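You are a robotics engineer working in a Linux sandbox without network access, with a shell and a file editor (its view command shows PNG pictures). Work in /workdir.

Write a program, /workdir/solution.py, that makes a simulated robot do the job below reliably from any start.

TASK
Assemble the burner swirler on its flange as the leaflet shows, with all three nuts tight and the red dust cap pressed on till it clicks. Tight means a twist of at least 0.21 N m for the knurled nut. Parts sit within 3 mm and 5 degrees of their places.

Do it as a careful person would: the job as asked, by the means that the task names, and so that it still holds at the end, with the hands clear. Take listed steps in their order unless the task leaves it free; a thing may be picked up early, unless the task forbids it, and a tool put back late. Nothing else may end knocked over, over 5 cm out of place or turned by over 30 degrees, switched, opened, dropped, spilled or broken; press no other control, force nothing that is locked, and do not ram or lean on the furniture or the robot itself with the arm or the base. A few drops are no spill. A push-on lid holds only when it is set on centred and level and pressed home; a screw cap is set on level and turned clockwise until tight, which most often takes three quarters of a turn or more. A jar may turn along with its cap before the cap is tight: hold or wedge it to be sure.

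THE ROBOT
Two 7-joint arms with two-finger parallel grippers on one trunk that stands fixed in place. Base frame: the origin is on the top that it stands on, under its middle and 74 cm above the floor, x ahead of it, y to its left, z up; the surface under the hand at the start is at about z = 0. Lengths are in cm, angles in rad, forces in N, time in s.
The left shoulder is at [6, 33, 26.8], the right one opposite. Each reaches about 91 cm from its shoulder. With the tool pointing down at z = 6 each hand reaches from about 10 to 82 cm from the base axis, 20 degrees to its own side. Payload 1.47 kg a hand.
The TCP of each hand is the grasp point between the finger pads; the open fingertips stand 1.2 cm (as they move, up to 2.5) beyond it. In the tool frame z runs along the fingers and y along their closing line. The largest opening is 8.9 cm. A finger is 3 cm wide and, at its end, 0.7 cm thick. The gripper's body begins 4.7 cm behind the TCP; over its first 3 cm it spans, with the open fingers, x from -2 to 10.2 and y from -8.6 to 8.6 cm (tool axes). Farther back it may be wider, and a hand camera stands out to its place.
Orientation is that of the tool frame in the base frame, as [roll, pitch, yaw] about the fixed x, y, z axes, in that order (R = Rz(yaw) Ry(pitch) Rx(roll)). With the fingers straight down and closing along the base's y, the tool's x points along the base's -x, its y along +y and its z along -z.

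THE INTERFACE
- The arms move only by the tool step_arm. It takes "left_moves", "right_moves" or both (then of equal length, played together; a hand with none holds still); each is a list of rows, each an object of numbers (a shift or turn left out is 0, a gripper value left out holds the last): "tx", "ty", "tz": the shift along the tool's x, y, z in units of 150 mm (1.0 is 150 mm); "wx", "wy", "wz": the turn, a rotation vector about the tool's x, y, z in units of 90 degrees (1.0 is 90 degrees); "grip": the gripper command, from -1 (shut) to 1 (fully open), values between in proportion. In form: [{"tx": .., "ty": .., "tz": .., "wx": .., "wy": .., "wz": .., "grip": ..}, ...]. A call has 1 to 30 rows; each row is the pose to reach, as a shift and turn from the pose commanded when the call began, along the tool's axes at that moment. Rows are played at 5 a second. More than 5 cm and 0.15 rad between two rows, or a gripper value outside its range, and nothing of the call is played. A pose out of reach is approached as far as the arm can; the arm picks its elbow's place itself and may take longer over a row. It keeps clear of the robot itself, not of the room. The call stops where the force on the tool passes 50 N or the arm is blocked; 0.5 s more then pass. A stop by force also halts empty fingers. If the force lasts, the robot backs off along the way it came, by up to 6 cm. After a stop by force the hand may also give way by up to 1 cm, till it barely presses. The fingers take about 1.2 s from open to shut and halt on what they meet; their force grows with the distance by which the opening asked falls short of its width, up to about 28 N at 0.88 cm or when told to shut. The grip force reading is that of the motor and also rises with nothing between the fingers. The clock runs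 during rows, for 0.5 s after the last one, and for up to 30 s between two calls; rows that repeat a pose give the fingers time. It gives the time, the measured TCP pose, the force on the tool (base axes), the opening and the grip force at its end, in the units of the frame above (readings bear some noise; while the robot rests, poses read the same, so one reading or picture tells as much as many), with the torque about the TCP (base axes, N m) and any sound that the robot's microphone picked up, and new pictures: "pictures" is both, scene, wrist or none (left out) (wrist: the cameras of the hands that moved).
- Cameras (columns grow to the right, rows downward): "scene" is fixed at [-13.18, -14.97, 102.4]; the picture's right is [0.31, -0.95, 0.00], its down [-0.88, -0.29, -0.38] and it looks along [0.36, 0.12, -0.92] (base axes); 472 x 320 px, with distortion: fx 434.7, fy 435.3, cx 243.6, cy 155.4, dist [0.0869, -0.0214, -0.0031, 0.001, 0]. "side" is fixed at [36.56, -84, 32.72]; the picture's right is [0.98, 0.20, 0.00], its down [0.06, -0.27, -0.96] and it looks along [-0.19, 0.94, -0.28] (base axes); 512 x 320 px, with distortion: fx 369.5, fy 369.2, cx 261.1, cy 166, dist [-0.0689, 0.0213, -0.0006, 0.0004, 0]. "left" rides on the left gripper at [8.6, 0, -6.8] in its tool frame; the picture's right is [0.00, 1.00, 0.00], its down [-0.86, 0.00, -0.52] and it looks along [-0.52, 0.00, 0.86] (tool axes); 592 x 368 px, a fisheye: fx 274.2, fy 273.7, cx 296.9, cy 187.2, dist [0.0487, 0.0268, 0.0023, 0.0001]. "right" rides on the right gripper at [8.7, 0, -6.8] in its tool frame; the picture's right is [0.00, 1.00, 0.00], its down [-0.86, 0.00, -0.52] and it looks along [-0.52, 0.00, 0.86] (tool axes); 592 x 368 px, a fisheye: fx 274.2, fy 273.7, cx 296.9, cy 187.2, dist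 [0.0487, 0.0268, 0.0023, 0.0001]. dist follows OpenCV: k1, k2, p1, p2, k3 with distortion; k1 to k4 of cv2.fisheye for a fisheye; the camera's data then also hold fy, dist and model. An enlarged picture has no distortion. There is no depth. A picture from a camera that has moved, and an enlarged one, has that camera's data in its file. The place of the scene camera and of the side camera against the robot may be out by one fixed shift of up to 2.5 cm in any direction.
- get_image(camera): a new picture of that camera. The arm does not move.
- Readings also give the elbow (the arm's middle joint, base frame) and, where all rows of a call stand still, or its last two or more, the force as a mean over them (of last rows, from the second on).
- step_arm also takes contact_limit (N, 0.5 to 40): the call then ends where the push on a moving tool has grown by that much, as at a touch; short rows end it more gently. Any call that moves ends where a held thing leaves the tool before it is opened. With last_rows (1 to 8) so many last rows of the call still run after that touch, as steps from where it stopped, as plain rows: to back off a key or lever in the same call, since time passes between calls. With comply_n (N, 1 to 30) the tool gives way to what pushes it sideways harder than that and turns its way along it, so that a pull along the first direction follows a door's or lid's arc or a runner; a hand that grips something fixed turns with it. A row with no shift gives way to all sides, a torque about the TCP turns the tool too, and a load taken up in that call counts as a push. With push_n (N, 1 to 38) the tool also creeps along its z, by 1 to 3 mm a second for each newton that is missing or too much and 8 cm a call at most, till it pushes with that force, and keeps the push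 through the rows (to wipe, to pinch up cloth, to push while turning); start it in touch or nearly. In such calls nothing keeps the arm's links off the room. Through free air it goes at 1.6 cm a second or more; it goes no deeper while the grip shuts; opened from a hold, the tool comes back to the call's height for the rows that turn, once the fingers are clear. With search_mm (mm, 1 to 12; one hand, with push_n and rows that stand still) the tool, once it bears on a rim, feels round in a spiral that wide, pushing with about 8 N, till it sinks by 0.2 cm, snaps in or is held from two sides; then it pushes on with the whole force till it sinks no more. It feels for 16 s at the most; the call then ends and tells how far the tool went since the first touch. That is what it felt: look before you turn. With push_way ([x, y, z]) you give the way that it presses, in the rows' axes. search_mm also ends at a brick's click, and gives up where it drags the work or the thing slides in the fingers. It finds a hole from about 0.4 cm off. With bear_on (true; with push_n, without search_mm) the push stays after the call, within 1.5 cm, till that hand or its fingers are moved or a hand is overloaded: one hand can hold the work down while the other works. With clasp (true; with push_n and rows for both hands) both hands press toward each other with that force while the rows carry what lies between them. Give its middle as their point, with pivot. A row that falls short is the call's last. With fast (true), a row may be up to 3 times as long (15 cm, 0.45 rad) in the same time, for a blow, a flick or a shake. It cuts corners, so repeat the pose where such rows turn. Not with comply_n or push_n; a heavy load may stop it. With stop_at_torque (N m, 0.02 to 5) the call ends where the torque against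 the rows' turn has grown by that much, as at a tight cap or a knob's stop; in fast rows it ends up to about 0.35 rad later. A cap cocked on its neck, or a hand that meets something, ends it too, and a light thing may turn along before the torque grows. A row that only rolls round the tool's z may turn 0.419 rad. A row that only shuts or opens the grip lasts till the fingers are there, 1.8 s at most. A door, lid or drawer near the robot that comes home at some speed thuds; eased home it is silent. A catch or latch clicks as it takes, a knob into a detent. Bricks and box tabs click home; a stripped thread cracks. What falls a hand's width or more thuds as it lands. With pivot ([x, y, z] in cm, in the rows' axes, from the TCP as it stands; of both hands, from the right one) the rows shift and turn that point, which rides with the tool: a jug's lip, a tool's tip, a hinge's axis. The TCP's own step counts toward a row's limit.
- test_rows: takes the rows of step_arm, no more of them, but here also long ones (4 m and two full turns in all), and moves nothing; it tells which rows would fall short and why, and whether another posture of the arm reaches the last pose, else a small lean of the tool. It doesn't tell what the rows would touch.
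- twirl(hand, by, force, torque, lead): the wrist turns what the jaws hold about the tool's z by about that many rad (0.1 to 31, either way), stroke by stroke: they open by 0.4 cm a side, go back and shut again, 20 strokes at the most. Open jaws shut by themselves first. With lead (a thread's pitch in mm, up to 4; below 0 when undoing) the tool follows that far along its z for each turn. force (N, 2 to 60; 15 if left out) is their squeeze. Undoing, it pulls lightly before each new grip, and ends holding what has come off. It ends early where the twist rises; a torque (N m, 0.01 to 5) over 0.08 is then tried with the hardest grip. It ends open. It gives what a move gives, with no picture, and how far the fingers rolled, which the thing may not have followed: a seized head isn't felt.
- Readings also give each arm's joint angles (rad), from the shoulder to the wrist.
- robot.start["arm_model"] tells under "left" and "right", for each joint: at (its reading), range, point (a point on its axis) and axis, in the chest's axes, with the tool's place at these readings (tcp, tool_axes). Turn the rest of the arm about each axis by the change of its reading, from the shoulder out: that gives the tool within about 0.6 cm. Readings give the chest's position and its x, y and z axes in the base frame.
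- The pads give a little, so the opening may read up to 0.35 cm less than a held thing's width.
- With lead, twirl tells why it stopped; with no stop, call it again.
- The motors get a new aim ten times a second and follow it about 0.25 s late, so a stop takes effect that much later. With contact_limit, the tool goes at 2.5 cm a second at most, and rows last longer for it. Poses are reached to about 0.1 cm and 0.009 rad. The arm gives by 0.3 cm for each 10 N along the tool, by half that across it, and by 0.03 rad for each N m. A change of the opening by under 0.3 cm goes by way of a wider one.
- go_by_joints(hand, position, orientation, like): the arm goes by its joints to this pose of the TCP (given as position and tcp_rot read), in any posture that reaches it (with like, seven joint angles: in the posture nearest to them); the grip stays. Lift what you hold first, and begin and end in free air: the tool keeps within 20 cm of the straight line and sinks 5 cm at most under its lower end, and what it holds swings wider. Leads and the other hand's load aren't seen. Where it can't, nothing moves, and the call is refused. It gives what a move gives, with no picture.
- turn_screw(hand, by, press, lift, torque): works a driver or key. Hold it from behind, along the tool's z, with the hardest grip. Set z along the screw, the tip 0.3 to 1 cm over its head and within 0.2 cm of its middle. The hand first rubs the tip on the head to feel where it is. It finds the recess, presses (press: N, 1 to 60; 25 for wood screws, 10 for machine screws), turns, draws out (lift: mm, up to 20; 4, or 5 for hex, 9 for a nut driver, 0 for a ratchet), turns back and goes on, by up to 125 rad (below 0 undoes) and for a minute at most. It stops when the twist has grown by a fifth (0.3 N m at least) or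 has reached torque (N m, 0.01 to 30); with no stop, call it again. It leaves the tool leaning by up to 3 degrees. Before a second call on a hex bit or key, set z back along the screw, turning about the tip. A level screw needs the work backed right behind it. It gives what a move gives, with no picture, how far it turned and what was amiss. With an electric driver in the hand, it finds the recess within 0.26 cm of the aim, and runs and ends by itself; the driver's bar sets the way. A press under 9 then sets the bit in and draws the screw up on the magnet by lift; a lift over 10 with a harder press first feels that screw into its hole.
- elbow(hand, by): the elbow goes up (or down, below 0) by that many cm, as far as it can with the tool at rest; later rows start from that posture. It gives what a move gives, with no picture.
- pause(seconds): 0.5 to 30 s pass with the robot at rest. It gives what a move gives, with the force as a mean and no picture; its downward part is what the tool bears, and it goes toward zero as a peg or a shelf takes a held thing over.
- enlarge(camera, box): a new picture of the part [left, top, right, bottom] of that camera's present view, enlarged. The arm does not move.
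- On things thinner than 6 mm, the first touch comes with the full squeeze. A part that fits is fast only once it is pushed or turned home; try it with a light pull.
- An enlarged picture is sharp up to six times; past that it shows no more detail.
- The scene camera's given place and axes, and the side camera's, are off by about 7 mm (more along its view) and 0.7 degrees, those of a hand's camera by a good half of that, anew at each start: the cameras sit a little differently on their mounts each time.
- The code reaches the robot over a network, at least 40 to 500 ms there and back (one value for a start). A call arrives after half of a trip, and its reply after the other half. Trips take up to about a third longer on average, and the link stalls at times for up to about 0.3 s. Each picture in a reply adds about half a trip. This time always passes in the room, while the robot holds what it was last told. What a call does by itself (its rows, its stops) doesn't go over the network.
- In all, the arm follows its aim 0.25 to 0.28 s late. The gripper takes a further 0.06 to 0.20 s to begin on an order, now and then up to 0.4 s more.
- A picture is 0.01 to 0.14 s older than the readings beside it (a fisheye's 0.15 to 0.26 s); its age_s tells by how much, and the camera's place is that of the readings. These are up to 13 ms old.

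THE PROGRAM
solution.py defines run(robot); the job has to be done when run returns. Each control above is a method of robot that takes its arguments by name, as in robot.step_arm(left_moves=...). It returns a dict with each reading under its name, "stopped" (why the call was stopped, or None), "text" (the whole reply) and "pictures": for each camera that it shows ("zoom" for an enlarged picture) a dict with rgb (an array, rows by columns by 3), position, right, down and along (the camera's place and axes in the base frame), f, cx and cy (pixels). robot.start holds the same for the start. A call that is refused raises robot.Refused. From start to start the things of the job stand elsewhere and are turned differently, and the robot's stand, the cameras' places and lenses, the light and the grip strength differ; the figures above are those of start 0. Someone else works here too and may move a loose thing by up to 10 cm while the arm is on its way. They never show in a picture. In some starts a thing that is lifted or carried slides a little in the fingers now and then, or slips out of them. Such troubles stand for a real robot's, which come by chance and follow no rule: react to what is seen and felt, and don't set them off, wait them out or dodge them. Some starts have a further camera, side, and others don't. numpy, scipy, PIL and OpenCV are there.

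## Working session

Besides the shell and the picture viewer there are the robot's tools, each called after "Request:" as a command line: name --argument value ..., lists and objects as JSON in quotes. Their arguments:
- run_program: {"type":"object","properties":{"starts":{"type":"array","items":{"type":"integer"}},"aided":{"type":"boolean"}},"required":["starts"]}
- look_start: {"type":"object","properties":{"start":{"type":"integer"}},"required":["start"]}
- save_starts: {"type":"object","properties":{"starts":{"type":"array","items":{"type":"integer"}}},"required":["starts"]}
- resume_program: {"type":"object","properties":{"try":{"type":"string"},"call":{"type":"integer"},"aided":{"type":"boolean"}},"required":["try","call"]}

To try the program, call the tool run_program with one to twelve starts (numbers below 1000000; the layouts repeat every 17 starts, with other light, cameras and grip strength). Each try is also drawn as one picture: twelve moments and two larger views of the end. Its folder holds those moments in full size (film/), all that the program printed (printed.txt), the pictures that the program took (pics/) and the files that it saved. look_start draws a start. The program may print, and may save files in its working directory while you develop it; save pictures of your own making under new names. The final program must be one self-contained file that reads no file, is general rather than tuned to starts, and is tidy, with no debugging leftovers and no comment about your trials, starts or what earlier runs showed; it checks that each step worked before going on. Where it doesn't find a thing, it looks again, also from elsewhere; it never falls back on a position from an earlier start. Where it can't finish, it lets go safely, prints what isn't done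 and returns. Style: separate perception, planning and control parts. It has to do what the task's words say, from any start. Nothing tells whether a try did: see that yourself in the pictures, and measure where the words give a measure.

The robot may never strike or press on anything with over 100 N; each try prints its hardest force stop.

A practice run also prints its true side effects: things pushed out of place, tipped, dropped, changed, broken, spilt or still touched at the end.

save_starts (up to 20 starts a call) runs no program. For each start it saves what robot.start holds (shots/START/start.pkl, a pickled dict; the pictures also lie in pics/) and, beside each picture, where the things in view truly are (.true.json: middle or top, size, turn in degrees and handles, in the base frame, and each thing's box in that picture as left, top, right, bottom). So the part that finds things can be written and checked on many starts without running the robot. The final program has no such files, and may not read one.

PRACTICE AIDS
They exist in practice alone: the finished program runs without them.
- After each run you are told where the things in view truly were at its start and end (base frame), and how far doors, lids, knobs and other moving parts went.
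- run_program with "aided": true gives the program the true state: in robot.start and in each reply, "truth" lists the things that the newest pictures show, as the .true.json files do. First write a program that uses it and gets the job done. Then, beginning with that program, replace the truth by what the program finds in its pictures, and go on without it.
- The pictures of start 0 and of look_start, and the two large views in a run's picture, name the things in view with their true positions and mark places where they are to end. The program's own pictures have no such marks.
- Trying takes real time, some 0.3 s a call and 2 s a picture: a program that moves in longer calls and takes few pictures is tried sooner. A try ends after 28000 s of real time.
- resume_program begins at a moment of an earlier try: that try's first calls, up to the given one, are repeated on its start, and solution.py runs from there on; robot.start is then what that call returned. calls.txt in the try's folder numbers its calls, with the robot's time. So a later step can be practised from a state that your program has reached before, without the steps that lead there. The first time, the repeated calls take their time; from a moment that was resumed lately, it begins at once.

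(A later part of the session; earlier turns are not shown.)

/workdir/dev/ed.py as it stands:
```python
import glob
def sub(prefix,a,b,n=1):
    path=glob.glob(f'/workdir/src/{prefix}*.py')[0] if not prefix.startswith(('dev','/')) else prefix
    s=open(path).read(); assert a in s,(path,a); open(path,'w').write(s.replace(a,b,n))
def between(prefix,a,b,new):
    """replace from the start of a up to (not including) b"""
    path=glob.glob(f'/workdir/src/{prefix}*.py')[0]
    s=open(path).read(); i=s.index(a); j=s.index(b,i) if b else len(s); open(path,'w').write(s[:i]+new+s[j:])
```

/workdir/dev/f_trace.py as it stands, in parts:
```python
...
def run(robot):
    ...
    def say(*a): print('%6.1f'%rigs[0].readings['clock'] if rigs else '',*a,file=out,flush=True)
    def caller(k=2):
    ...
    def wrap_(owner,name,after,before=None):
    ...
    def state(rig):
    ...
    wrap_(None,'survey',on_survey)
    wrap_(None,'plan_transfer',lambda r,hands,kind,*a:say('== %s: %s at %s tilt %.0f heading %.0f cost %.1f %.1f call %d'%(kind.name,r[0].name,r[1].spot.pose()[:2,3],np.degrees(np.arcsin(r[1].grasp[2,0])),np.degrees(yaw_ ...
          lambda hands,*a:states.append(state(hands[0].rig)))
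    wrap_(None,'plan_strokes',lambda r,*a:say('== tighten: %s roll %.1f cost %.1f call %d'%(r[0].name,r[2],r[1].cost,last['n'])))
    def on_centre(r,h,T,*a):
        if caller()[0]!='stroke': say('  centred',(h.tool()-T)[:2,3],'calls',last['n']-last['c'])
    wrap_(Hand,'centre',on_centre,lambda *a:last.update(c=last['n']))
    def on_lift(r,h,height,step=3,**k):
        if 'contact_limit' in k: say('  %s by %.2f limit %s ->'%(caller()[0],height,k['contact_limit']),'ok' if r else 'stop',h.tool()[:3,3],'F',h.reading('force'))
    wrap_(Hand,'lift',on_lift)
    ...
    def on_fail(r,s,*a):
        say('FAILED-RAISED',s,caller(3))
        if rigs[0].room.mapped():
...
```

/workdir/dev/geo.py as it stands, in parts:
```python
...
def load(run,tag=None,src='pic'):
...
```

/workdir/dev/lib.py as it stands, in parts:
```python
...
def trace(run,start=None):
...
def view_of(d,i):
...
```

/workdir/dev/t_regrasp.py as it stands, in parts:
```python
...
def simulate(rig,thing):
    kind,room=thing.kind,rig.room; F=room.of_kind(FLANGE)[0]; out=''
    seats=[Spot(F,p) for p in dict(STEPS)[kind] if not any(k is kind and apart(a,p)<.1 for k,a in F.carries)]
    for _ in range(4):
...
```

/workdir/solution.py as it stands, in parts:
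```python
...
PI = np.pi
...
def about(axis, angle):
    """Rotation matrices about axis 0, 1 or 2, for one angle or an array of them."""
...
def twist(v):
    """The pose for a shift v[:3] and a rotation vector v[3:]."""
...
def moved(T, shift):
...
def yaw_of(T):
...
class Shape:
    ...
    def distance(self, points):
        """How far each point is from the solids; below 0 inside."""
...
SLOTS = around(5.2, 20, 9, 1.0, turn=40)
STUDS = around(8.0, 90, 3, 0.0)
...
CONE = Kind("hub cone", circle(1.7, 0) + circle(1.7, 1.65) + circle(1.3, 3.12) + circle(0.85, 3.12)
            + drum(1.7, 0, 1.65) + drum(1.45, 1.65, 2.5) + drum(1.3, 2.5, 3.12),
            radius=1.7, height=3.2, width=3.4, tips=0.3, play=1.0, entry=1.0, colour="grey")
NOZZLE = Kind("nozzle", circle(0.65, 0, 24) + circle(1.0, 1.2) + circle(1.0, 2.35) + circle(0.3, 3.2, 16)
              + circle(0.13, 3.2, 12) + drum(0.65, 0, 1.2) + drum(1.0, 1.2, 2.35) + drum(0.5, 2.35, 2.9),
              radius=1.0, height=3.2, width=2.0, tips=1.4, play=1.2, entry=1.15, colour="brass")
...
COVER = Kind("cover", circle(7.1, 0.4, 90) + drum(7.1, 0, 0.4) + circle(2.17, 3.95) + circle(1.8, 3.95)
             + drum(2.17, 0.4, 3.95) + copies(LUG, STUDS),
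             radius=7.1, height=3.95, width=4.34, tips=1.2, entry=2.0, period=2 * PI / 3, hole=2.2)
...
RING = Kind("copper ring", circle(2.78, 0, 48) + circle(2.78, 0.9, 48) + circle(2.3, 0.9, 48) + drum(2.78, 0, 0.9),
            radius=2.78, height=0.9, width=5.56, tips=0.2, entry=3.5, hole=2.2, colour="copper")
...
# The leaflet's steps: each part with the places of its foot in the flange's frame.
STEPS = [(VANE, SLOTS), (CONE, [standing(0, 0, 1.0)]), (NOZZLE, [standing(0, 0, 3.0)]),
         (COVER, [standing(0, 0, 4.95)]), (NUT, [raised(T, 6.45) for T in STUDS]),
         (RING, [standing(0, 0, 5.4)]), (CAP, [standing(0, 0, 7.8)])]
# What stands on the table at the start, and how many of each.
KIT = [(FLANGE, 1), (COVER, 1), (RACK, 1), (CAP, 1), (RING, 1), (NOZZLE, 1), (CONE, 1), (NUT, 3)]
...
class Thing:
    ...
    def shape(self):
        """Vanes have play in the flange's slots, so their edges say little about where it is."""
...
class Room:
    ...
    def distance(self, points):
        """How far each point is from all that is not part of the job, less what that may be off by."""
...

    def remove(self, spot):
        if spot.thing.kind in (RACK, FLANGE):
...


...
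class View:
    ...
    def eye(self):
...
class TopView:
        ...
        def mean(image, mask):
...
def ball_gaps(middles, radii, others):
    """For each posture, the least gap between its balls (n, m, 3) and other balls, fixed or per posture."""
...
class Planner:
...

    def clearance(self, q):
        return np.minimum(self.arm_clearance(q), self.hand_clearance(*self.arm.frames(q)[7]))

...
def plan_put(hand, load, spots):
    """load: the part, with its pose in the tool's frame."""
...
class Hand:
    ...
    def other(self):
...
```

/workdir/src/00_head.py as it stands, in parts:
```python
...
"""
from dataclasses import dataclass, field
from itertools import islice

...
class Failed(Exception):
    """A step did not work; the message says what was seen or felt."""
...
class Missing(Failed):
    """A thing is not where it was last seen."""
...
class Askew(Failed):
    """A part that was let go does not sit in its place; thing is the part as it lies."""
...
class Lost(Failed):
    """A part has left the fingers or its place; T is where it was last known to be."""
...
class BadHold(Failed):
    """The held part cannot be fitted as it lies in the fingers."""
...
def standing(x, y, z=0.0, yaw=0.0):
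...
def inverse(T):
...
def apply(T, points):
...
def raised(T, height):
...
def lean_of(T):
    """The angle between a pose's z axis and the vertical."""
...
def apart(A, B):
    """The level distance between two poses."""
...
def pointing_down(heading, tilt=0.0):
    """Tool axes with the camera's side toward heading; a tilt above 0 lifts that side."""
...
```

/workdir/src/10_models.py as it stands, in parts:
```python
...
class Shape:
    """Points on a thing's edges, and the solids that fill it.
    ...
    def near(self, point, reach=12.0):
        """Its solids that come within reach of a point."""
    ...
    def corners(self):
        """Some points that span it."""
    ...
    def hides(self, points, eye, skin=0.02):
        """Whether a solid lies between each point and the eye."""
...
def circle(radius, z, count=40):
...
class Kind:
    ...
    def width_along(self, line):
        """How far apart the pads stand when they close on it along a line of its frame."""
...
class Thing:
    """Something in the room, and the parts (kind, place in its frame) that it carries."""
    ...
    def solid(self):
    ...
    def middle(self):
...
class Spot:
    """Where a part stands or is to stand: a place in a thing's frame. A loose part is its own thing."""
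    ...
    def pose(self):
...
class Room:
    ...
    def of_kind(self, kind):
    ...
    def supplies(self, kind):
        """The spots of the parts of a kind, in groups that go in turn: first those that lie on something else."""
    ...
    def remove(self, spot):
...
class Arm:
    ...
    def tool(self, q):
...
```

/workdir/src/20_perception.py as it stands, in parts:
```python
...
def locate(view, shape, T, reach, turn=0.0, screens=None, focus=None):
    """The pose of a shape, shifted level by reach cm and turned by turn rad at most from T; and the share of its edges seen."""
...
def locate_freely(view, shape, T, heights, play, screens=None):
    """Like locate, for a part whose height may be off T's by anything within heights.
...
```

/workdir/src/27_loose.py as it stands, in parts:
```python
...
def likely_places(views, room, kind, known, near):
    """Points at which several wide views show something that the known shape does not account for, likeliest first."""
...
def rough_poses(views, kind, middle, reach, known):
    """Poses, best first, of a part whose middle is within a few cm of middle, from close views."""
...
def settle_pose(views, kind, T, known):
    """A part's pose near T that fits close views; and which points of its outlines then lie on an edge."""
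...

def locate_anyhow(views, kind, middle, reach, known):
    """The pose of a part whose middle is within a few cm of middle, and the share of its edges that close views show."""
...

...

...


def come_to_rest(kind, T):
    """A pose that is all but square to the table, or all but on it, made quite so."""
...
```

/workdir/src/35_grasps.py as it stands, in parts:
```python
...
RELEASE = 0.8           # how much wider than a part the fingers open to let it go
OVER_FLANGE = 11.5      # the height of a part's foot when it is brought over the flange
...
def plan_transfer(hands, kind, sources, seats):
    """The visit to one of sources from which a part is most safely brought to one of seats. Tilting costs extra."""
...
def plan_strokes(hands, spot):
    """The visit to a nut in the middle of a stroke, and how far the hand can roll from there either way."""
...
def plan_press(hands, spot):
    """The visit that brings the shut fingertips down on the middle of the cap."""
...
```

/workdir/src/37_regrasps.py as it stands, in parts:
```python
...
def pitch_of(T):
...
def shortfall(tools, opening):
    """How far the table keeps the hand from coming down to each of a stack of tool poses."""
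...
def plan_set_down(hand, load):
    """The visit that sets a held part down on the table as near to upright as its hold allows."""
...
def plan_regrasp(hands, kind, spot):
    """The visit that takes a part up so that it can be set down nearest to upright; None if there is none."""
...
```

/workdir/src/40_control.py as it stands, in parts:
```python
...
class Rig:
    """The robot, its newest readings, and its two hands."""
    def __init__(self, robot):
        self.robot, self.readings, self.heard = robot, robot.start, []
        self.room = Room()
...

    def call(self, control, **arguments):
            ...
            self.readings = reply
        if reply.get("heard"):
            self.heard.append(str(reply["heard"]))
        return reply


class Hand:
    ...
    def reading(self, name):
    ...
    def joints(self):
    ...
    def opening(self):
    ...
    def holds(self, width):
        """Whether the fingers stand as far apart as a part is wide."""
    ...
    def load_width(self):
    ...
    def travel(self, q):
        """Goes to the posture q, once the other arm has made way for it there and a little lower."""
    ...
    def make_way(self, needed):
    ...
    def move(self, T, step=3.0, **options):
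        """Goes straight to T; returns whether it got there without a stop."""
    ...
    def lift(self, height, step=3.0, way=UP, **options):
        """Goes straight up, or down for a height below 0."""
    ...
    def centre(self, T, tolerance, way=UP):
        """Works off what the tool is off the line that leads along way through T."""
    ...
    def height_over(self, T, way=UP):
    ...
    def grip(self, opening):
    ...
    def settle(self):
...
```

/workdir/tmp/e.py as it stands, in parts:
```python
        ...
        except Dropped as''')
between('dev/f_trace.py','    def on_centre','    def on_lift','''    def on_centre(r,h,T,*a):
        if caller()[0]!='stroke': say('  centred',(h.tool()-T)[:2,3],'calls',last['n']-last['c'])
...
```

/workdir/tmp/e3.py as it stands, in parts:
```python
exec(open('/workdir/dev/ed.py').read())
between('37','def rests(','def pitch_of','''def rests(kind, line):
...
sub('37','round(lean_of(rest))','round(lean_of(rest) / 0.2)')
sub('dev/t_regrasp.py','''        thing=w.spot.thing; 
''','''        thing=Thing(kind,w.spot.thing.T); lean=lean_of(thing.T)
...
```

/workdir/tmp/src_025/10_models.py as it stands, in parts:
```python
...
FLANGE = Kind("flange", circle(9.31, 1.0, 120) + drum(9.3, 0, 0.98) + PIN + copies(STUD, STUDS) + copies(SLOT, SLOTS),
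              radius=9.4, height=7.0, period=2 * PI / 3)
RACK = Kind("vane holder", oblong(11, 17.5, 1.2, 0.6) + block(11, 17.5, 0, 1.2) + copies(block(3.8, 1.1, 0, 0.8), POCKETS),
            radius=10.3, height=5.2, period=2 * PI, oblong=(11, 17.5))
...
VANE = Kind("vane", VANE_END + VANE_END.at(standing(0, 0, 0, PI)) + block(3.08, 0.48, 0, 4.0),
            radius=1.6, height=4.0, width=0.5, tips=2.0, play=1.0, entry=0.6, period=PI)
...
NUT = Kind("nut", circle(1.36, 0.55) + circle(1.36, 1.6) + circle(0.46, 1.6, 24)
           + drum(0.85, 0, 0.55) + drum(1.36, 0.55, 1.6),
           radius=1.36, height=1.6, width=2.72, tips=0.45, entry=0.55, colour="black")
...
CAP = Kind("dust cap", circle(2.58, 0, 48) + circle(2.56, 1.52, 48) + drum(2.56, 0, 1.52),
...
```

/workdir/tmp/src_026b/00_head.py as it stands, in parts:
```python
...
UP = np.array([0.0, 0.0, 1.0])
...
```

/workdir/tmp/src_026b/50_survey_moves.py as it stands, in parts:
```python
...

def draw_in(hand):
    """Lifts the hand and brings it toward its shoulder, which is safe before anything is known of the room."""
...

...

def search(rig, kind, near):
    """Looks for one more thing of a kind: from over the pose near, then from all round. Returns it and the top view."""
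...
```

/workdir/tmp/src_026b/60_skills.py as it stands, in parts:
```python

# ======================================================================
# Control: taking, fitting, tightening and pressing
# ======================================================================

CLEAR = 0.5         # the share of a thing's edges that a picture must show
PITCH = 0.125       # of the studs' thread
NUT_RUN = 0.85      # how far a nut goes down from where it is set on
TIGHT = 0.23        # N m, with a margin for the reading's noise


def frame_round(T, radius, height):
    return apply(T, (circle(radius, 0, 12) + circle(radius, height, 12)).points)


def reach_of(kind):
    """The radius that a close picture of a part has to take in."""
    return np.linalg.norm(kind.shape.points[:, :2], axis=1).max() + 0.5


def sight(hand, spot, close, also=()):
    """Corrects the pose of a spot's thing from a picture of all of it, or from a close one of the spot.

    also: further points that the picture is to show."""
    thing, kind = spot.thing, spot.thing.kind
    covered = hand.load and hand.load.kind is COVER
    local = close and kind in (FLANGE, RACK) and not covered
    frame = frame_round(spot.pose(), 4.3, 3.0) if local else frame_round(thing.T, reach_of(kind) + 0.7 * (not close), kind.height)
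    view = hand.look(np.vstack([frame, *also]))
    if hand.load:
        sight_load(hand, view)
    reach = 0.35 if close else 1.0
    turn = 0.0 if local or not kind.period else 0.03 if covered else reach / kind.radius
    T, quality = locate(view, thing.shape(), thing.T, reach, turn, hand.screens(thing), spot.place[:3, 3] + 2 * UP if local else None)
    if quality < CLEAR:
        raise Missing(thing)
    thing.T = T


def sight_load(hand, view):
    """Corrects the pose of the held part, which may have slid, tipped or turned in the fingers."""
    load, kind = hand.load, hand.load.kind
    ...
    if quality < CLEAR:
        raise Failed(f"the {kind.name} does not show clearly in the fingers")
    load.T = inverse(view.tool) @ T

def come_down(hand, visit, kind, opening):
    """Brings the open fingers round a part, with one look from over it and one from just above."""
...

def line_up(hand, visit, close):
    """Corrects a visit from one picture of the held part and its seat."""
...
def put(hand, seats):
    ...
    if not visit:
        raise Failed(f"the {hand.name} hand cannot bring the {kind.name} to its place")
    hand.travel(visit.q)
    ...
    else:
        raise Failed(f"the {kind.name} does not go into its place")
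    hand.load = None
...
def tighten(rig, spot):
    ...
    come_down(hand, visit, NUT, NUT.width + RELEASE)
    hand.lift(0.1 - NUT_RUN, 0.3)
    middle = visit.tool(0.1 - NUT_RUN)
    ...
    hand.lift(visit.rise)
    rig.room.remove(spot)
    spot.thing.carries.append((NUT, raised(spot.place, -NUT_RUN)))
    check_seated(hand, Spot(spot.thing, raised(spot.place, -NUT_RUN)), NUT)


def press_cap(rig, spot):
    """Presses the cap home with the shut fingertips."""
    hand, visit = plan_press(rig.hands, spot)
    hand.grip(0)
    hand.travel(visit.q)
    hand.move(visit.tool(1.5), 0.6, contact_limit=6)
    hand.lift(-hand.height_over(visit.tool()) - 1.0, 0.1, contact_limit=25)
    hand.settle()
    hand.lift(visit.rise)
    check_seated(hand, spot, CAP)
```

View /workdir/tmp/a.png

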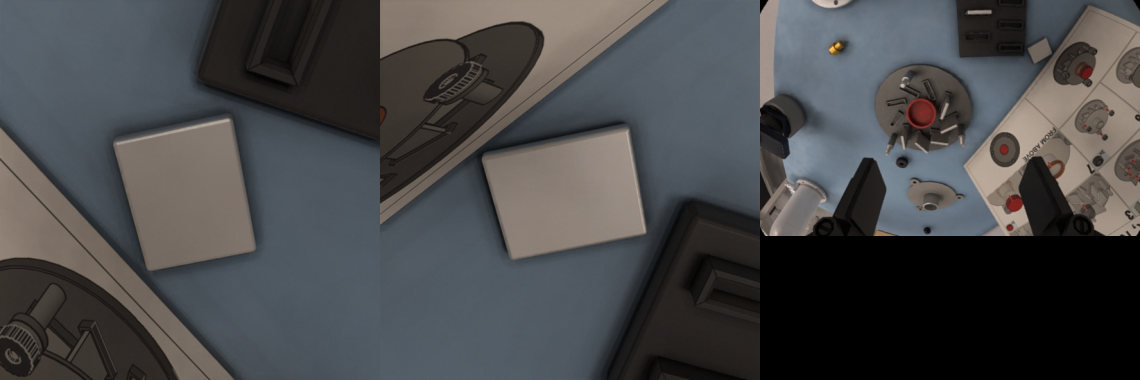

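```bash
cd /workdir; cat > tmp/e4.py <<'E'
exec(open('/workdir/dev/ed.py').read())
between('50','def search(','','''def views_round(rig, point, distance, frame=None):
    """Views of a point from up to four sides, with the TCP about that far from it."""
    screens = sum((foot.solid() for foot in rig.feet), rig.room.fixtures + Shape(drums=[(standing(0, 0, 11), 3.0, 2.5)]))
    hands = sorted((hand for hand in rig.hands if not hand.load), key=lambda hand: np.linalg.norm(point - hand.arm.shoulder))
    views = []
    for sector in np.radians([135, 45, -45, -135]):
        options = []
        for order, hand in enumerate(hands):
            azimuth = np.arctan2(*(point - hand.arm.shoulder)[1::-1])
            planner = hand.planner()
            for turn, tilt, extra in product((0, 0.5, -0.5), (0, -0.3, -0.55), (0, 7)):
                R = pointing_down(azimuth + sector + turn, tilt)
                T = pose(point - (distance + extra) * R[:, 2], R)
                reach = planner.reach([T], hand.joints())
                if reach and not screens.hides(point[None], (T @ hand.camera.mount)[:3, 3])[0]:
                    options.append((reach.cost + 3 * order + abs(turn) - 4 * tilt + 0.3 * extra, T, hand))
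        for _, T, hand in sorted(options, key=lambda option: option[0])[:4]:
            if hand.visit(T):
                views.append(hand.look(frame))
                break
    return views


def known_shape(rig):
    return sum((thing.solid() for thing in rig.room.things + rig.feet), Shape())


def examine(rig, kind, middle, known):
    """Looks closely for a part whose middle is within a few cm of a point; returns it as it lies, or None."""
    size = kind.size()
    views = views_round(rig, middle, 9 + 1.8 * size, frame_round(pose(middle - 1.5 * UP), size + 2.8, 3))
    if len(views) < 2:
        return None
    T, quality = locate_anyhow(views, kind, middle, 2.2 + 0.25 * size, known)
    return Thing(kind, come_to_rest(kind, T)) if quality > 0.82 else None


def search(rig, kind, near):
    """Looks for one more thing of a kind, first round the pose near and then all over the table."""
    room, known, views, tried = rig.room, known_shape(rig), [], []
    for look in (lambda: views.extend(views_round(rig, near[:3, 3] * [1, 1, 0], 24)),
                 lambda: views.extend(look_round(rig)), lambda: look_further(rig, views, 5)):
        look()
        if not views:
            continue
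        top = TopView(views, room.table, room.size, 0.3, room.fixtures)
        upright = [] if kind is VANE else top.find(kind, 1, room.things + rig.feet)
        if kind in (FLANGE, RACK):
            for thing in upright:
                thing.T = thing.T if kind.oblong else pose(thing.T[:3, 3], near[:3, :3])
                return thing, top
            continue
        fresh = (place for place in chain((thing.middle() for thing in upright), likely_places(views, room, kind, known, near[:3, 3]))
                 if all(np.linalg.norm(place - other) > 1.5 for other in tried))
        for place in islice(fresh, 5):
            tried.append(place)
            if thing := examine(rig, kind, place, known):
                return thing, top
    raise Failed(f"the {kind.name} was not found")


def find_again(rig, thing):
    """Finds a thing that is no longer where it was."""
    rig.room.things.remove(thing)
    try:
        found, top = search(rig, thing.kind, thing.T)
    finally:
        rig.room.things.append(thing)
    thing.T = found.T
    if thing.kind in (FLANGE, RACK):
        top.orient(thing)
''')
sub('00','from itertools import islice','from itertools import chain, islice, product')
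sub('60','''def frame_round(T, radius, height):
    return apply(T, (circle(radius, 0, 12) + circle(radius, height, 12)).points)


''','')
sub('50','''def draw_in(''','''def frame_round(T, radius, height):
    return apply(T, (circle(radius, 0, 12) + circle(radius, height, 12)).points)


def draw_in(''')
sub('60','''    turn = 0.0 if local or not kind.period else 0.03 if covered else reach / kind.radius
''','''    turn = 0.0 if local or not kind.period else 0.03 if covered else min(reach / kind.radius, 0.15)
''')
sub('60','raise Failed(f"the {kind.name} does not show clearly in the fingers")','raise BadHold(f"the {kind.name} does not show clearly in the fingers")')
between('60','def come_down(','def line_up','''def come_down(visit, opening):
    """Brings the open fingers round a part, with one look from over it and one from just above; returns whether they got there."""
    hand, spot, way = visit.hand, visit.spot, visit.way
    hand.grip(opening)
    hand.travel(visit.q)
    sight(hand, spot, close=False)
    if not hand.move(visit.tool(visit.rise - 4), 0.6, contact_limit=6):
        hand.shunned.append(visit.q)
        raise Missing(spot.thing)
    sight(hand, spot, close=True)
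    hand.centre(visit.tool(), 0.11, way)
    hand.lift(-hand.height_over(visit.tool(), way), 0.35, way, contact_limit=5)
    return hand.height_over(visit.tool(), way) < 0.3


def take(visit, kind):
    """Grips a part, sees how it lies in the fingers while it still stands, and lifts it."""
    hand, spot = visit.hand, visit.spot
    width = kind.width_along((visit.turn @ visit.grasp)[:3, 1])
    there = come_down(visit, width + kind.play)
    if there:
        hand.grip(0)
    hand.rig.room.remove(spot)
    if not (there and hand.holds(width)):
        hand.shunned.append(visit.q)
        hand.grip(width + kind.play)
        hand.lift(visit.rise, 1.0, visit.way)
        raise Lost(kind, spot.pose())
    expected = inverse(hand.tool()) @ spot.pose()
    expected[1, 3] -= apply(expected, kind.height / 2 * UP)[1]
    view = hand.look(frame_round(hand.tool() @ expected, reach_of(kind), kind.height))
    T, quality = locate(view, kind.shape, view.tool @ expected, 0.25, 0.03 * bool(kind.period))
    hand.load = Thing(kind, inverse(view.tool) @ T if quality > CLEAR else expected)
    hand.lift(1.5, 0.75, visit.way)
    hand.lift(visit.rise - 1.5, way=visit.way)


def let_go(hand, rise):
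    opening, hand.load = hand.load_width() + RELEASE, None
    hand.grip(opening)
    hand.lift(rise)


def set_down(hand):
    """Sets the held part on a free place of the table, as near to upright as may be; returns its pose there."""
    kind = hand.load.kind
    for _ in range(4):
        visit = plan_set_down(hand, hand.load)
        hand.travel(visit.q)
        with suppress(BadHold):
            sight_load(hand, hand.look(frame_round(hand.tool() @ hand.load.T, reach_of(kind) + 0.5, kind.height)))
        visit.grasp = inverse(hand.load.T)
        if shortfall(visit.tool(), hand.opening()) > 0.3:
            continue
        hand.move(visit.tool(2.0), 0.6, contact_limit=5)
        hand.lift(-hand.height_over(visit.tool()) - 1.0, 0.12, contact_limit=3)
        if hand.height_over(visit.tool()) < 1.7:
            let_go(hand, visit.rise)
            return visit.spot.pose()
        hand.shunned.append(visit.q)
        hand.lift(visit.rise - hand.height_over(visit.tool()))
    raise Failed(f"the {kind.name} could not be set down")


''')
sub('60','raise Failed(f"the {hand.name} hand cannot bring the {kind.name} to its place")','raise BadHold(f"the {hand.name} hand cannot bring the {kind.name} to its place")')
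between('60','''        raise Failed(f"the {kind.name} does not go into its place")''','    hand.lift(0.1 - NUT_RUN','''        hand.lift(visit.rise - kind.entry - 0.6)
        raise BadHold(f"the {kind.name} does not go into its place")
    let_go(hand, visit.rise)
    check_seated(hand, visit.spot, kind)
    return visit.spot


def check_seated(hand, spot, kind):
    """Checks that a part stands at a spot of the flange: in one picture or, in doubt, from all round. Only then it counts as there."""
    flange, expected = spot.thing, Thing(kind, spot.pose())

    def in_place(thing):
        miss = thing.middle() - expected.middle()
        return np.hypot(*miss[:2]) < 0.3 and abs(miss[2] + 0.1) < 0.45 and lean_of(thing.T) < 0.1

    flange.carries = [(held, at) for held, at in flange.carries if held is not kind or apart(at, spot.place) > 0.1]
    view = hand.look(frame_round(expected.T, reach_of(kind) + 0.3, kind.height))
    T, quality = locate_freely(view, kind.shape, expected.T, (-0.3, 1.25), 0.15, flange.solid())
    if quality < CLEAR or not in_place(Thing(kind, T)):
        hand.grip(8.9)
        found = examine(hand.rig, kind, expected.middle(), known_shape(hand.rig))
        if not found:
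            raise Lost(kind, expected.T)
        if not in_place(found):
            raise Askew(found)
    flange.carries.append((kind, spot.place))


def tighten(rig, spot):
    """Runs a nut down its stud, stroke by stroke, and tightens it till it bears the twist that is asked for."""
    visit, roll = plan_strokes(rig.hands, spot)
    hand = visit.hand
    if not come_down(visit, NUT.width + RELEASE):
        raise Failed("the fingers do not get round the nut")
''')
between('60','''    rig.room.remove(spot)
    spot.thing.carries.append((NUT''','','''    check_seated(hand, Spot(spot.thing, raised(spot.place, -NUT_RUN)), NUT)


def press_cap(rig, spot):
    """Presses the cap home with the shut fingertips, harder each time till its click has been heard."""
    visit = plan_press(rig.hands, spot)
    hand = visit.hand
    hand.grip(0)
    hand.travel(visit.q)
    sight(hand, spot, close=False)
    for force in (25, 32, 39):
        hand.move(visit.tool(1.5), 0.6, contact_limit=6)
        hand.lift(-hand.height_over(visit.tool()) - 1.6, 0.1, contact_limit=force)
        hand.settle()
        hand.lift(1.5 - hand.height_over(visit.tool()))
        if rig.clicked:
            break
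    hand.lift(visit.rise - 1.5)
    check_seated(hand, spot, CAP)
    if not rig.clicked:
        raise Failed("the dust cap has not clicked")
''')
sub('00','from dataclasses import','from contextlib import suppress\nfrom dataclasses import')
sub('40','self.robot, self.readings, self.heard = robot, robot.start, []','self.robot, self.readings = robot, robot.start\n        self.clicked = False    # whether a snap has been heard')
sub('40','''        if reply.get("heard"):
            self.heard.append(str(reply["heard"]))
''','''        self.clicked |= "snap" in str(reply.get("heard"))
''')
open('/workdir/src/70_job.py','w').write('''

# ======================================================================
# The job
# ======================================================================

AWKWARD = 5.5   # the cost of a visit above which it pays to move the part to a better place first
TRIES = 14      # takings and looks again, for one part


def back_off(hand):
    """Takes a hand that is down among the parts straight up, clear of them."""
    if not hand.load and hand.opening() < 8 and hand.reading("finger_force") > 5:
        hand.grip(hand.opening() + RELEASE)
    if hand.aim[2, 3] < OVER_FLANGE + 3:
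        hand.lift(min(OVER_FLANGE + 4 - hand.aim[2, 3], 7), 1.5)


def find_part(rig, kind, near):
    for hand in rig.hands:
        if not hand.load and hand.opening() < 8:
            hand.grip(8.9)
    rig.room.things.append(search(rig, kind, near)[0])


def stand_aside(hand):
    """Sets the held part down on the table and sees how it has come to rest."""
    rig, laid = hand.rig, Thing(hand.load.kind, None)
    laid.T = set_down(hand)
    hand.grip(8.9)
    found = examine(rig, laid.kind, laid.middle(), known_shape(rig))
    if not found:
        raise Lost(laid.kind, laid.T)
    rig.room.things.append(found)


def recover(rig, trouble):
    """Clears the way for another try, and brings what is known of the room up to date."""
    print(f"Trying again: {trouble}.")
    for hand in rig.hands:
        back_off(hand)
    if isinstance(trouble, Missing):
        find_again(rig, trouble.thing)
    elif isinstance(trouble, Lost):
        find_part(rig, trouble.kind, trouble.T)
    elif isinstance(trouble, Askew):
        rig.room.things.append(trouble.thing)
    elif isinstance(trouble, BadHold):
        stand_aside(next(hand for hand in rig.hands if hand.load))


def fetch(rig, kind, seats):
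    """Takes a part as it is to be fitted or, where that cannot be, sets it upright in a better place."""
    if not rig.room.supplies(kind):
        find_part(rig, kind, seats[0].pose())
    for spots in rig.room.supplies(kind):
        direct = plan_transfer(rig.hands, kind, spots, seats)
        if not direct or direct.cost > AWKWARD:
            regrasp = next(filter(None, (plan_regrasp(rig.hands, kind, spot) for spot in spots)), None)
            if regrasp and (not direct or regrasp.cost < direct.cost - 2):
                take(regrasp, kind)
                return stand_aside(regrasp.hand)
        if direct:
            return take(direct, kind)
    for hand in rig.hands:
        hand.shunned = []
    raise Missing(rig.room.supplies(kind)[0][0].thing)


def fit_one(rig, kind, seats):
    """Fits one part to one of seats, and fastens it."""
    trouble, seat, rig.clicked = None, None, False
    for hand in rig.hands:
        hand.shunned = []
    for _ in range(TRIES):
        try:
            if trouble:
                recover(rig, trouble)
                trouble = None
            if not seat and not any(hand.load for hand in rig.hands):
                fetch(rig, kind, seats)
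            for hand in rig.hands:
                if hand.load:
                    seat = put(hand, seats)
            if seat:
                if kind is NUT:
                    tighten(rig, seat)
                if kind is CAP:
                    press_cap(rig, seat)
                return
        except Failed as failure:
            trouble = failure
            if isinstance(trouble, (Lost, Askew)):
                seat = None
    raise Failed(f"a {kind.name} could not be fitted" + f" ({trouble})" * bool(trouble))


def free_seats(flange, kind, places):
    return [Spot(flange, place) for place in places
            if not any(held is kind and apart(at, place) < 0.1 for held, at in flange.carries)]


def assemble(rig):
    flange = rig.room.of_kind(FLANGE)[0]
    for kind, places in STEPS:
        while seats := free_seats(flange, kind, places):
            fit_one(rig, kind, seats)


def clear_hands(rig):
    """Sets down what is still held, and takes both hands away from the work."""
    for hand in rig.hands:
        with suppress(Failed):
            back_off(hand)
            if hand.load:
                set_down(hand)
    for flange in rig.room.of_kind(FLANGE):
        for hand in rig.hands:
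            with suppress(Failed):
                hand.make_way(np.array([[*flange.T[:3, 3] + z * UP, 12] for z in (5, 15)]))


def not_fitted(rig):
    flanges = rig.room.of_kind(FLANGE)
    return [kind.name for kind, places in STEPS if not flanges or free_seats(flanges[0], kind, places)]


def run(robot):
    rig = Rig(robot)
    try:
        survey(rig)
        assemble(rig)
    except Failed as trouble:
        print(f"Not done: {trouble}. Still to be fitted: {', '.join(not_fitted(rig)) or 'nothing'}.")
    clear_hands(rig)
''')
E
python3 tmp/e4.py; sed -n '/^def tighten/,/^def press_cap/p' src/60_skills.py | head -24; cat dev/build.py; cat dev/f_short.py
```

```text
def tighten(rig, spot):
    """Runs a nut down its stud, stroke by stroke, and tightens it till it bears the twist that is asked for."""
    visit, roll = plan_strokes(rig.hands, spot)
    hand = visit.hand
    if not come_down(visit, NUT.width + RELEASE):
        raise Failed("the fingers do not get round the nut")
    hand.lift(0.1 - NUT_RUN, 0.3)
    middle = visit.tool(0.1 - NUT_RUN)

    def stroke(angle, step, torque=None):
        """Returns whether the nut stood that torque."""
        hand.roll(-roll - wrap(yaw_of(middle) - yaw_of(hand.aim)), sink=hand.aim[2, 3] - middle[2, 3])
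        hand.centre(pose(middle[:3, 3], hand.aim[:3, :3]), 0.14)
        hand.grip(0)
        if not hand.holds(NUT):
            raise Failed("the nut is not between the fingers")
        limit = {"stop_at_torque": torque + max(0.0, -float(hand.reading("moment")[2]))} if torque else {}
        stopped = hand.roll(angle, step, 0.04 + PITCH * angle / (2 * PI), **limit)
        hand.grip(NUT.width + RELEASE)
        return "torque" in str(stopped)

    for _ in range(int(1.5 * PI * NUT_RUN / PITCH / roll)):
        if stroke(2 * roll, 0.41, 0.12):
            break
import glob,sys
s=''.join(open(f).read() for f in sorted(glob.glob('/workdir/src/*.py')))
for f in sys.argv[1:]: s+='\n\n'+open(f).read()
open('/workdir/solution.py','w').write(s)
STEPS[0]=(VANE,[SLOTS[0],SLOTS[4]])
def assemble(rig):
    flange = rig.room.of_kind(FLANGE)[0]
    for kind, places in STEPS:
        for _ in places:
            seats = free_seats(flange, kind, places)
            if not seats: break
            try:
                seat = fit_one(rig, kind, seats)
                if kind is NUT: tighten(rig, seat)
                if kind is CAP: press_cap(rig, seat)
            except Failed as trouble:
                print('SKIP',trouble)
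                for hand in rig.hands:
                    if hand.load: raise
                    back_off(hand)
    for hand in rig.hands:
        hand.make_way(np.array([[*flange.T[:3, 3] + z * UP, 12] for z in (5, 15)]))
```

```bash
cd /workdir; cat > tmp/e5.py <<'E'
exec(open('/workdir/dev/ed.py').read())
between('50','def views_round(','','''def views_round(rig, point, distance, frame=None):
    """Views of a point from up to four sides, with the TCP about that far from it."""
    hands = sorted((hand for hand in rig.hands if not hand.load), key=lambda hand: np.linalg.norm(point - hand.arm.shoulder))
    views = []
    for sector in np.radians([135, 45, -45, -135]):
        options = []
        for order, hand in enumerate(hands):
            azimuth = np.arctan2(*(point - hand.arm.shoulder)[1::-1])
            planner = hand.planner()
            for turn, tilt, extra in product((0, 0.5, -0.5), (0, -0.3, -0.55), (0, 7)):
                R = pointing_down(azimuth + sector + turn, tilt)
                T = pose(point - (distance + extra) * R[:, 2], R)
                reach = planner.in_sight(point, (T @ hand.camera.mount)[:3, 3]) and planner.reach([T], hand.joints())
                if reach:
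                    options.append((reach.cost + 3 * order + abs(turn) - 4 * tilt + 0.3 * extra, T, hand))
        for _, T, hand in sorted(options, key=lambda option: option[0])[:4]:
            if hand.visit(T):
                views.append(hand.look(frame))
                break
    return views


def known_shape(rig):
    return sum((thing.solid() for thing in rig.room.things + rig.feet), Shape())


def examine(rig, kind, middle):
    """Looks closely for a part that the room does not list, within a few cm of a point; returns it as it lies, or None."""
    size = kind.size()
    views = views_round(rig, middle, 9 + 1.8 * size, frame_round(pose(middle - 1.5 * UP), size + 2.8, 3))
    if len(views) < 2:
        return None
    seats = [raised(seat.pose(), height) for seat in rig.room.free_seats(kind) if apart(seat.pose(), pose(middle)) < size + 1.5
             for height in (-0.8, 0, 0.8)]
    T, quality = locate_anyhow(views, kind, middle, 2.2 + 0.25 * size, known_shape(rig), seats)
    return Thing(kind, come_to_rest(kind, T)) if quality > 0.82 else None


def search(rig, thing):
    """Corrects the pose of a thing that the room does not list: looks round where it was, and then all over the table."""
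    room, kind, near, views, tried = rig.room, thing.kind, thing.middle(), [], []
    for look in (lambda: views.extend(views_round(rig, near * [1, 1, 0], 24)),
                 lambda: views.extend(look_round(rig)), lambda: look_further(rig, views, 5)):
        look()
        if not views:
            continue
        top = TopView(views, room.table, room.size, 0.3, room.fixtures)
        upright = [] if kind is VANE else top.find(kind, 1, room.things + rig.feet)
        if kind in (FLANGE, RACK):
            if upright:
                thing.T = upright[0].T if kind.oblong else pose(upright[0].T[:3, 3], thing.T[:3, :3])
                return top.orient(thing)
            continue
        below = [Thing(kind, seat.pose()) for seat in room.free_seats(kind) if apart(seat.pose(), pose(near)) < 1.5]
        places = chain((other.middle() for other in upright + below), likely_places(views, room, kind, known_shape(rig), near))
        for place in islice((place for place in places if all(np.linalg.norm(place - other) > 1.5 for other in tried)), 5):
            tried.append(place)
            if found := examine(rig, kind, place):
                thing.T = found.T
                return
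    raise Failed(f"the {kind.name} was not found")


def find_again(rig, thing):
    """Finds a thing that is no longer where it was."""
    rig.room.things.remove(thing)
    try:
        search(rig, thing)
    finally:
        rig.room.things.append(thing)
''')
sub('30','''    def clearance(self, q):''','''    def in_sight(self, point, eye):
        """Whether neither the room nor the robot's fixed parts stand between a point and an eye."""
        ray = point + (eye - point) * np.linspace(0.15, 1, 16)[:, None]
        return (self.room.distance(ray).min() > -0.5
                and ball_gaps(ray[None], np.zeros(len(ray)), np.vstack([self.fixed, self.arm.core]))[0] > 0.5)

    def clearance(self, q):''')
sub('10','''    def remove(self, spot):''','''    def free_seats(self, kind):
        """The spots of the flange that still lack a part of a kind."""
        return [Spot(flange, place) for flange in self.of_kind(FLANGE) for place in STEPS[kind]
                if not any(held is kind and apart(at, place) < 0.1 for held, at in flange.carries)]

    def remove(self, spot):''')
between('10','STEPS = [','# What stands on','''STEPS = {VANE: SLOTS, CONE: [standing(0, 0, 1.0)], NOZZLE: [standing(0, 0, 3.0)], COVER: [standing(0, 0, 4.95)],
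         NUT: [raised(T, 6.45) for T in STUDS], RING: [standing(0, 0, 5.4)], CAP: [standing(0, 0, 7.8)]}
''')
between('27','def locate_anyhow','def come_to_rest','''def locate_anyhow(views, kind, middle, reach, known, seats=()):
    """The pose of a part whose middle is within a few cm of middle, and the share of its edges that close views show.

    seats: poses to be tried besides, in which it may enclose something known."""
    known, body = known.near(middle), kind.shape.corners()

    def depth(T):
        points = apply(T, body)
        return -min(known.distance(points).min(), points[:, 2].min())

    starts = [T for T in rough_poses(views, kind, middle, reach, known)[:80] if depth(T) < 0.75][:16]
    fits = [(T, hits) for T, hits in (settle_pose(views, kind, start, known) for start in starts)
            if depth(T) < 0.5 and known.distance(apply(T, kind.height / 2 * UP)) > 0.1]
    fits += [settle_pose(views, kind, seat, known) for seat in seats]
    T, hits = max((fit for fit in fits if len(fit[1]) > 15 * len(views)), key=lambda fit: (fit[1] - 0.5).sum(),
                  default=(pose(middle), np.zeros(1)))
    if kind.reversible and T[2, 2] < 0:
        T = T @ pose(kind.height * UP, about(0, PI))
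    return T, hits.mean()


''')
sub('60','examine(hand.rig, kind, expected.middle(), known_shape(hand.rig))','examine(hand.rig, kind, expected.middle())')
sub('60','''        if not hand.holds(NUT):
            raise''','''        if not hand.holds(NUT.width):
            hand.grip(NUT.width + RELEASE)
            hand.lift(visit.rise)
            check_seated(hand, Spot(spot.thing, raised(spot.place, -0.35)), NUT)
            raise''')
sub('60','''    hand.lift(1.5, 0.75, visit.way)
''','''    if not hand.lift(1.5, 0.5, visit.way, contact_limit=18):
        let_go(hand, visit.rise)
        raise Lost(kind, spot.pose())
''')
between('70','def find_part','def stand_aside','''def find_part(rig, kind, near):
    for hand in rig.hands:
        if not hand.load and hand.opening() < 8:
            hand.grip(8.9)
    part = Thing(kind, near)
    search(rig, part)
    rig.room.things.append(part)


''')
between('70','    rig, laid = hand.rig','def recover','''    laid = set_down(hand)
    hand.grip(8.9)
    found = examine(hand.rig, laid.kind, laid.middle())
    if not found:
        raise Lost(laid.kind, laid.T)
    hand.rig.room.things.append(found)


''')
sub('60','returns its pose there','returns it as it was meant to rest')
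sub('60','return visit.spot.pose()','return visit.spot.thing')
between('70','def free_seats','def clear_hands','''def assemble(rig):
    for kind in STEPS:
        while seats := rig.room.free_seats(kind):
            fit_one(rig, kind, seats)


''')
between('70','def not_fitted','','''def run(robot):
    rig = Rig(robot)
    try:
        survey(rig)
        assemble(rig)
    except Failed as trouble:
        left = [kind.name for kind in STEPS if rig.room.free_seats(kind) or not rig.room.of_kind(FLANGE)]
        print(f"Not done: {trouble}. Still to be fitted: {', '.join(left) or 'nothing'}.")
    clear_hands(rig)
''')
# ---- tracing
f='dev/f_trace.py'
s=open(f).read()
i=s.index("    wrap_(None,'plan_transfer'"); j=s.index("    def on_centre")
s=s[:i]+'''    def told(word,v,kind=None):
        if not v: return say('==',word,'NONE')
        say('== %s: %s at %s lean %.0f pitch %.0f heading %.0f %scost %.1f call %d'%(word,v.hand.name,v.spot.pose()[:3,3],np.degrees(lean_of(v.spot.pose())),np.degrees(pitch_of(v.tool())),np.degrees(yaw_of(v.tool())),'w %.1f '%kind.width_along((v.turn@v.grasp)[:3,1]) if kind else '',v.cost,last['n']))
    wrap_(None,'plan_transfer',lambda r,hands,kind,*a:told(kind.name,r),lambda hands,*a:states.append(state(hands[0].rig)))
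    wrap_(None,'plan_regrasp',lambda r,hands,kind,*a:told('regrasp '+kind.name,r,kind))
    wrap_(None,'plan_set_down',lambda r,*a:told('set down',r))
    wrap_(None,'plan_strokes',lambda r,*a:told('tighten roll %.1f'%r[1],r[0]))
    def on_anyhow(r,views,kind,middle,*a):
        c=apply(r[0],kind.height/2*UP); ts=[t for t in last.get('truth') or [] if kind.name.split()[-1] in t['name'] and 'holder' not in t['name']]
        t=min(ts,key=lambda t:np.linalg.norm(c-t['centre']),default=None)
        log[views[0].index]['fits'].append(('anyhow',kind.name,r[0],r[1]))
        say('  EXAMINED',kind.name,'#%s'%[v.index for v in views],'near',middle,'q=%.2f'%r[1],'at',c,'lean %.0f'%np.degrees(lean_of(r[0])),*(('truth',np.array(t['centre']),t.get('tilt')) if t else ()))
    wrap_(None,'locate_anyhow',on_anyhow)
    wrap_(None,'search',lambda r,rig,t:say('  FOUND',t.kind.name,t.middle()),lambda rig,t:say('  SEARCH',t.kind.name,t.middle(),'call',last['n']))
'''+s[j:]
s=s.replace("def on_lift(r,h,height,step=3,**k):","def on_lift(r,h,height,*a,**k):").replace("if 'contact_limit' in k: say(","if 'contact_limit' in k and (height<0 or not r): say(")
s=s.replace("(h.tool()-T)[:2,3],'calls'","(h.tool()-T)[:3,3],'calls'")
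s=s.replace("say('FAILED-RAISED',s,caller(3))","say('FAILED-RAISED',str(s)[:260],caller(3))")
open(f,'w').write(s)
sub('dev/t_regrasp.py','dict(STEPS)[kind]','STEPS[kind]')
E
python3 tmp/e5.py; cat > dev/f_spill.py <<'E'
STEPS[VANE]=SLOTS[:3]
tighten=lambda rig,spot:None
def assemble(rig):
    G=globals(); flange=rig.room.of_kind(FLANGE)[0]; rng=np.random.default_rng(int(abs(flange.T[0,3])*1e4)); real=G['put']; plan={}
    def put_(hand,seats):
        where=plan.pop('where',None)
        if not where: return real(hand,seats)
        kind=hand.load.kind
        if where=='flange':
            hand.travel(plan_put(hand,hand.load,seats).q); hand.move(moved(hand.aim,np.r_[rng.uniform(-2,2,2),0]))
        elif where=='way':
            hand.lift(2); hand.move(moved(hand.aim,(flange.T-hand.aim)[:3,3]*[1,1,0]*rng.uniform(.2,.5)))
        else: hand.move(hand.aim@twist(np.r_[rng.uniform(-.7,.7,2),0,rng.normal(0,.08 if kind in(VANE,COVER) else .25,2),0]))
        at=hand.tool()@hand.load.T; hand.load=None; hand.grip(8.9); raise Lost(kind,at)
    G['put']=put_
    G['recover']=(lambda real:lambda rig,t:(plan.update(n=plan['n']+1),real(rig,t)))(G['recover'])
    G['print']=lambda *a,**k:__builtins__['print'](*a,**k) if isinstance(__builtins__,dict) and (k or not str(a[0]).startswith('Trying')) else None
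    res=[]
    for kind in STEPS:
        for i in range(len(STEPS[kind])):
            seats=rig.room.free_seats(kind); plan.update(n=0); t=rig.readings['clock']
            where=('source','way','flange')[i] if kind is VANE else None if kind is NUT and i or kind is COVER and rng.random()<.6 else 'flange' if rng.random()<.2 else 'source'
            plan['where']=where
            try: fit_one(rig,kind,seats); res.append('%s/%s ok%d %.0fs'%(kind.name.split()[-1],where and where[0],plan['n'],rig.readings['clock']-t))
            except Failed as e:
                res.append('%s/%s FAIL %s'%(kind.name.split()[-1],where and where[0],str(e)[-50:]))
                if kind in(CONE,COVER) or any(h.load for h in rig.hands): print(' | '.join(res)); raise
                break
    print(' | '.join(res))
E
sed -i "s/^    G\['print'\]=.*$/    import builtins; G['print']=lambda *a,**k:builtins.print(*a,**k) if k or not str(a[0]).startswith('Trying') else None/" dev/f_spill.py
sed -i 's/^TRIES = 14 /TRIES = 14 /' src/70_job.py; echo "TRIES=8" >> dev/f_spill.py
python3 dev/build.py dev/f_spill.py dev/f_trace.py; python3 -c "
import ast,builtins
src=open('solution.py').read(); t=ast.parse(src)
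names={n.id for n in ast.walk(t) if isinstance(n,ast.Name) and isinstance(n.ctx,ast.Load)}
bound={n.id for n in ast.walk(t) if isinstance(n,ast.Name) and not isinstance(n.ctx,ast.Load)}|{n.name for n in ast.walk(t) if isinstance(n,(ast.FunctionDef,ast.ClassDef,ast.ExceptHandler))}|{n.arg for n in ast.walk(t) if isinstance(n,ast.arg)}|{(n.asname or n.name).split('.')[0] for n in ast.walk(t) if isinstance(n,ast.alias)}
print(names-bound-set(dir(builtins)))"; grep -n "\.lift(.*,.*,.*)" src/*.py | grep -v "contact_limit=[0-9a-z]*)" | cut -c1-140; timeout 200 python3 dev/t_regrasp.py 18.6
```

```text
{'RESUME', 'FULLSTART'}
src/60_skills.py:75:        hand.lift(visit.rise, 1.0, visit.way)
src/70_job.py:16:        hand.lift(min(OVER_FLANGE + 4 - hand.aim[2, 3], 7), 1.5)
18.6 vane z0.3 L90  l w3.2 -28>63 c2,1 L180; Tl(0 c2) 2s
```

```bash
cd /workdir; cat > dev/t_sight.py <<'E'
exec(open('/workdir/dev/lib.py').read())
# replays the sight / sight_load / check_seated fits of a run with the present models
import collections
run=int(sys.argv[1]); R=collections.defaultdict(list)
for s in map(int,sys.argv[2:]):
    d=trace(run,s)
    for i,e in enumerate(d['log']):
        for by,T0,T,q in e['fits']:
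            if by not in('sight','sight_load','check_seated','take'): continue
            v=view_of(d,i)
            if by=='sight_load':
                kind=v.load.kind
                if kind is COVER: continue
                T2,q2=locate_freely(v,kind.shape,T0,(-1.6,.45),.05)
            elif by=='check_seated':
                F=[t for t in v.things if t.kind is FLANGE][0]; z=T0[2,3]; r=apart(T0,F.T)
                kind=NUT if r>7 else VANE if r>3 else {1.0:CONE,3.0:NOZZLE,5.0:COVER,4.9:COVER,5.4:RING,7.8:CAP}[round(z,1)]
                F.carries=[(k,a) for k,a in F.carries if k is not kind or apart(F.T@a,T0)>.1]
                T2,q2=locate_freely(v,kind.shape,T0,(-.3,1.25),.15,F.solid())
            elif by=='sight':
                t=[t for t in v.things if np.allclose(t.T,T0)][0]; kind=t.kind
                if kind in(FLANGE,RACK) and e['by'][:2]!=['sight','line_up'] or kind is FLANGE and i%3: continue
                if kind is FLANGE:
                    sc=v.load.solid().at(v.tool); T2,q2=locate(v,t.shape(),T0,.35,0,sc); T,q=T,q
                else: T2,q2=locate(v,t.shape(),T0,1.0,0.14 if kind.period else 0,sum((o.solid() for o in v.things if o is not t),Shape()))
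            else: continue
            R[by,kind.name].append((q,q2,np.linalg.norm((apply(T2,kind.height/2*UP)-apply(T,kind.height/2*UP))),abs(lean_of(T2)-lean_of(T))))
for k,a in sorted(R.items()): a=np.array(a); print(k,len(a),'q old min %.2f new min %.2f mean %.2f; shift mean %.2f max %.2f; lean max %.2f'%(a[:,0].min(),a[:,1].min(),a[:,1].mean(),a[:,2].mean(),a[:,2].max(),a[:,3].max()))
E
export OMP_NUM_THREADS=1; timeout 550 python3 dev/t_sight.py 25 4 8 9 14
```

```text
('check_seated', 'copper ring') 4 q old min 0.99 new min 0.99 mean 0.99; shift mean 0.02 max 0.05; lean max 0.01
('check_seated', 'cover') 4 q old min 0.86 new min 0.86 mean 0.88; shift mean 0.00 max 0.00; lean max 0.00
('check_seated', 'dust cap') 8 q old min 0.94 new min 0.92 mean 0.98; shift mean 0.02 max 0.04; lean max 0.01
('check_seated', 'hub cone') 4 q old min 0.94 new min 0.97 mean 0.98; shift mean 0.02 max 0.03; lean max 0.01
('check_seated', 'nozzle') 4 q old min 1.00 new min 0.99 mean 1.00; shift mean 0.01 max 0.03; lean max 0.00
('check_seated', 'nut') 24 q old min 0.89 new min 0.88 mean 0.98; shift mean 0.06 max 0.14; lean max 0.02
('check_seated', 'vane') 36 q old min 0.95 new min 0.94 mean 0.99; shift mean 0.05 max 0.23; lean max 0.03
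('sight', 'copper ring') 8 q old min 0.83 new min 0.84 mean 0.91; shift mean 0.00 max 0.01; lean max 0.00
('sight', 'cover') 8 q old min 0.79 new min 0.79 mean 0.88; shift mean 0.00 max 0.00; lean max 0.00
('sight', 'dust cap') 8 q old min 0.76 new min 0.84 mean 0.98; shift mean 0.01 max 0.03; lean max 0.00
('sight', 'flange') 68 q old min 0.66 new min 0.54 mean 0.78; shift mean 0.02 max 0.10; lean max 0.00
('sight', 'hub cone') 8 q old min 0.86 new min 0.90 mean 0.93; shift mean 0.02 max 0.02; lean max 0.00
('sight', 'nozzle') 8 q old min 0.98 new min 0.97 mean 0.98; shift mean 0.00 max 0.01; lean max 0.00
('sight', 'nut') 26 q old min 0.00 new min 0.05 mean 0.95; shift mean 0.04 max 1.02; lean max 0.00
('sight_load', 'copper ring') 8 q old min 0.71 new min 0.72 mean 0.88; shift mean 0.01 max 0.02; lean max 0.00
('sight_load', 'dust cap') 8 q old min 0.68 new min 0.70 mean 0.83; shift mean 0.02 max 0.04; lean max 0.00
('sight_load', 'hub cone') 8 q old min 0.65 new min 0.78 mean 0.85; shift mean 0.03 max 0.04; lean max 0.01
('sight_load', 'nozzle') 8 q old min 0.80 new min 0.83 mean 0.90; shift mean 0.01 max 0.02; lean max 0.00
('sight_load', 'nut') 24 q old min 0.81 new min 0.73 mean 0.91; shift mean 0.01 max 0.02; lean max 0.01
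('sight_load', 'vane') 72 q old min 0.75 new min 0.77 mean 0.92; shift mean 0.01 max 0.11; lean max 0.03
```

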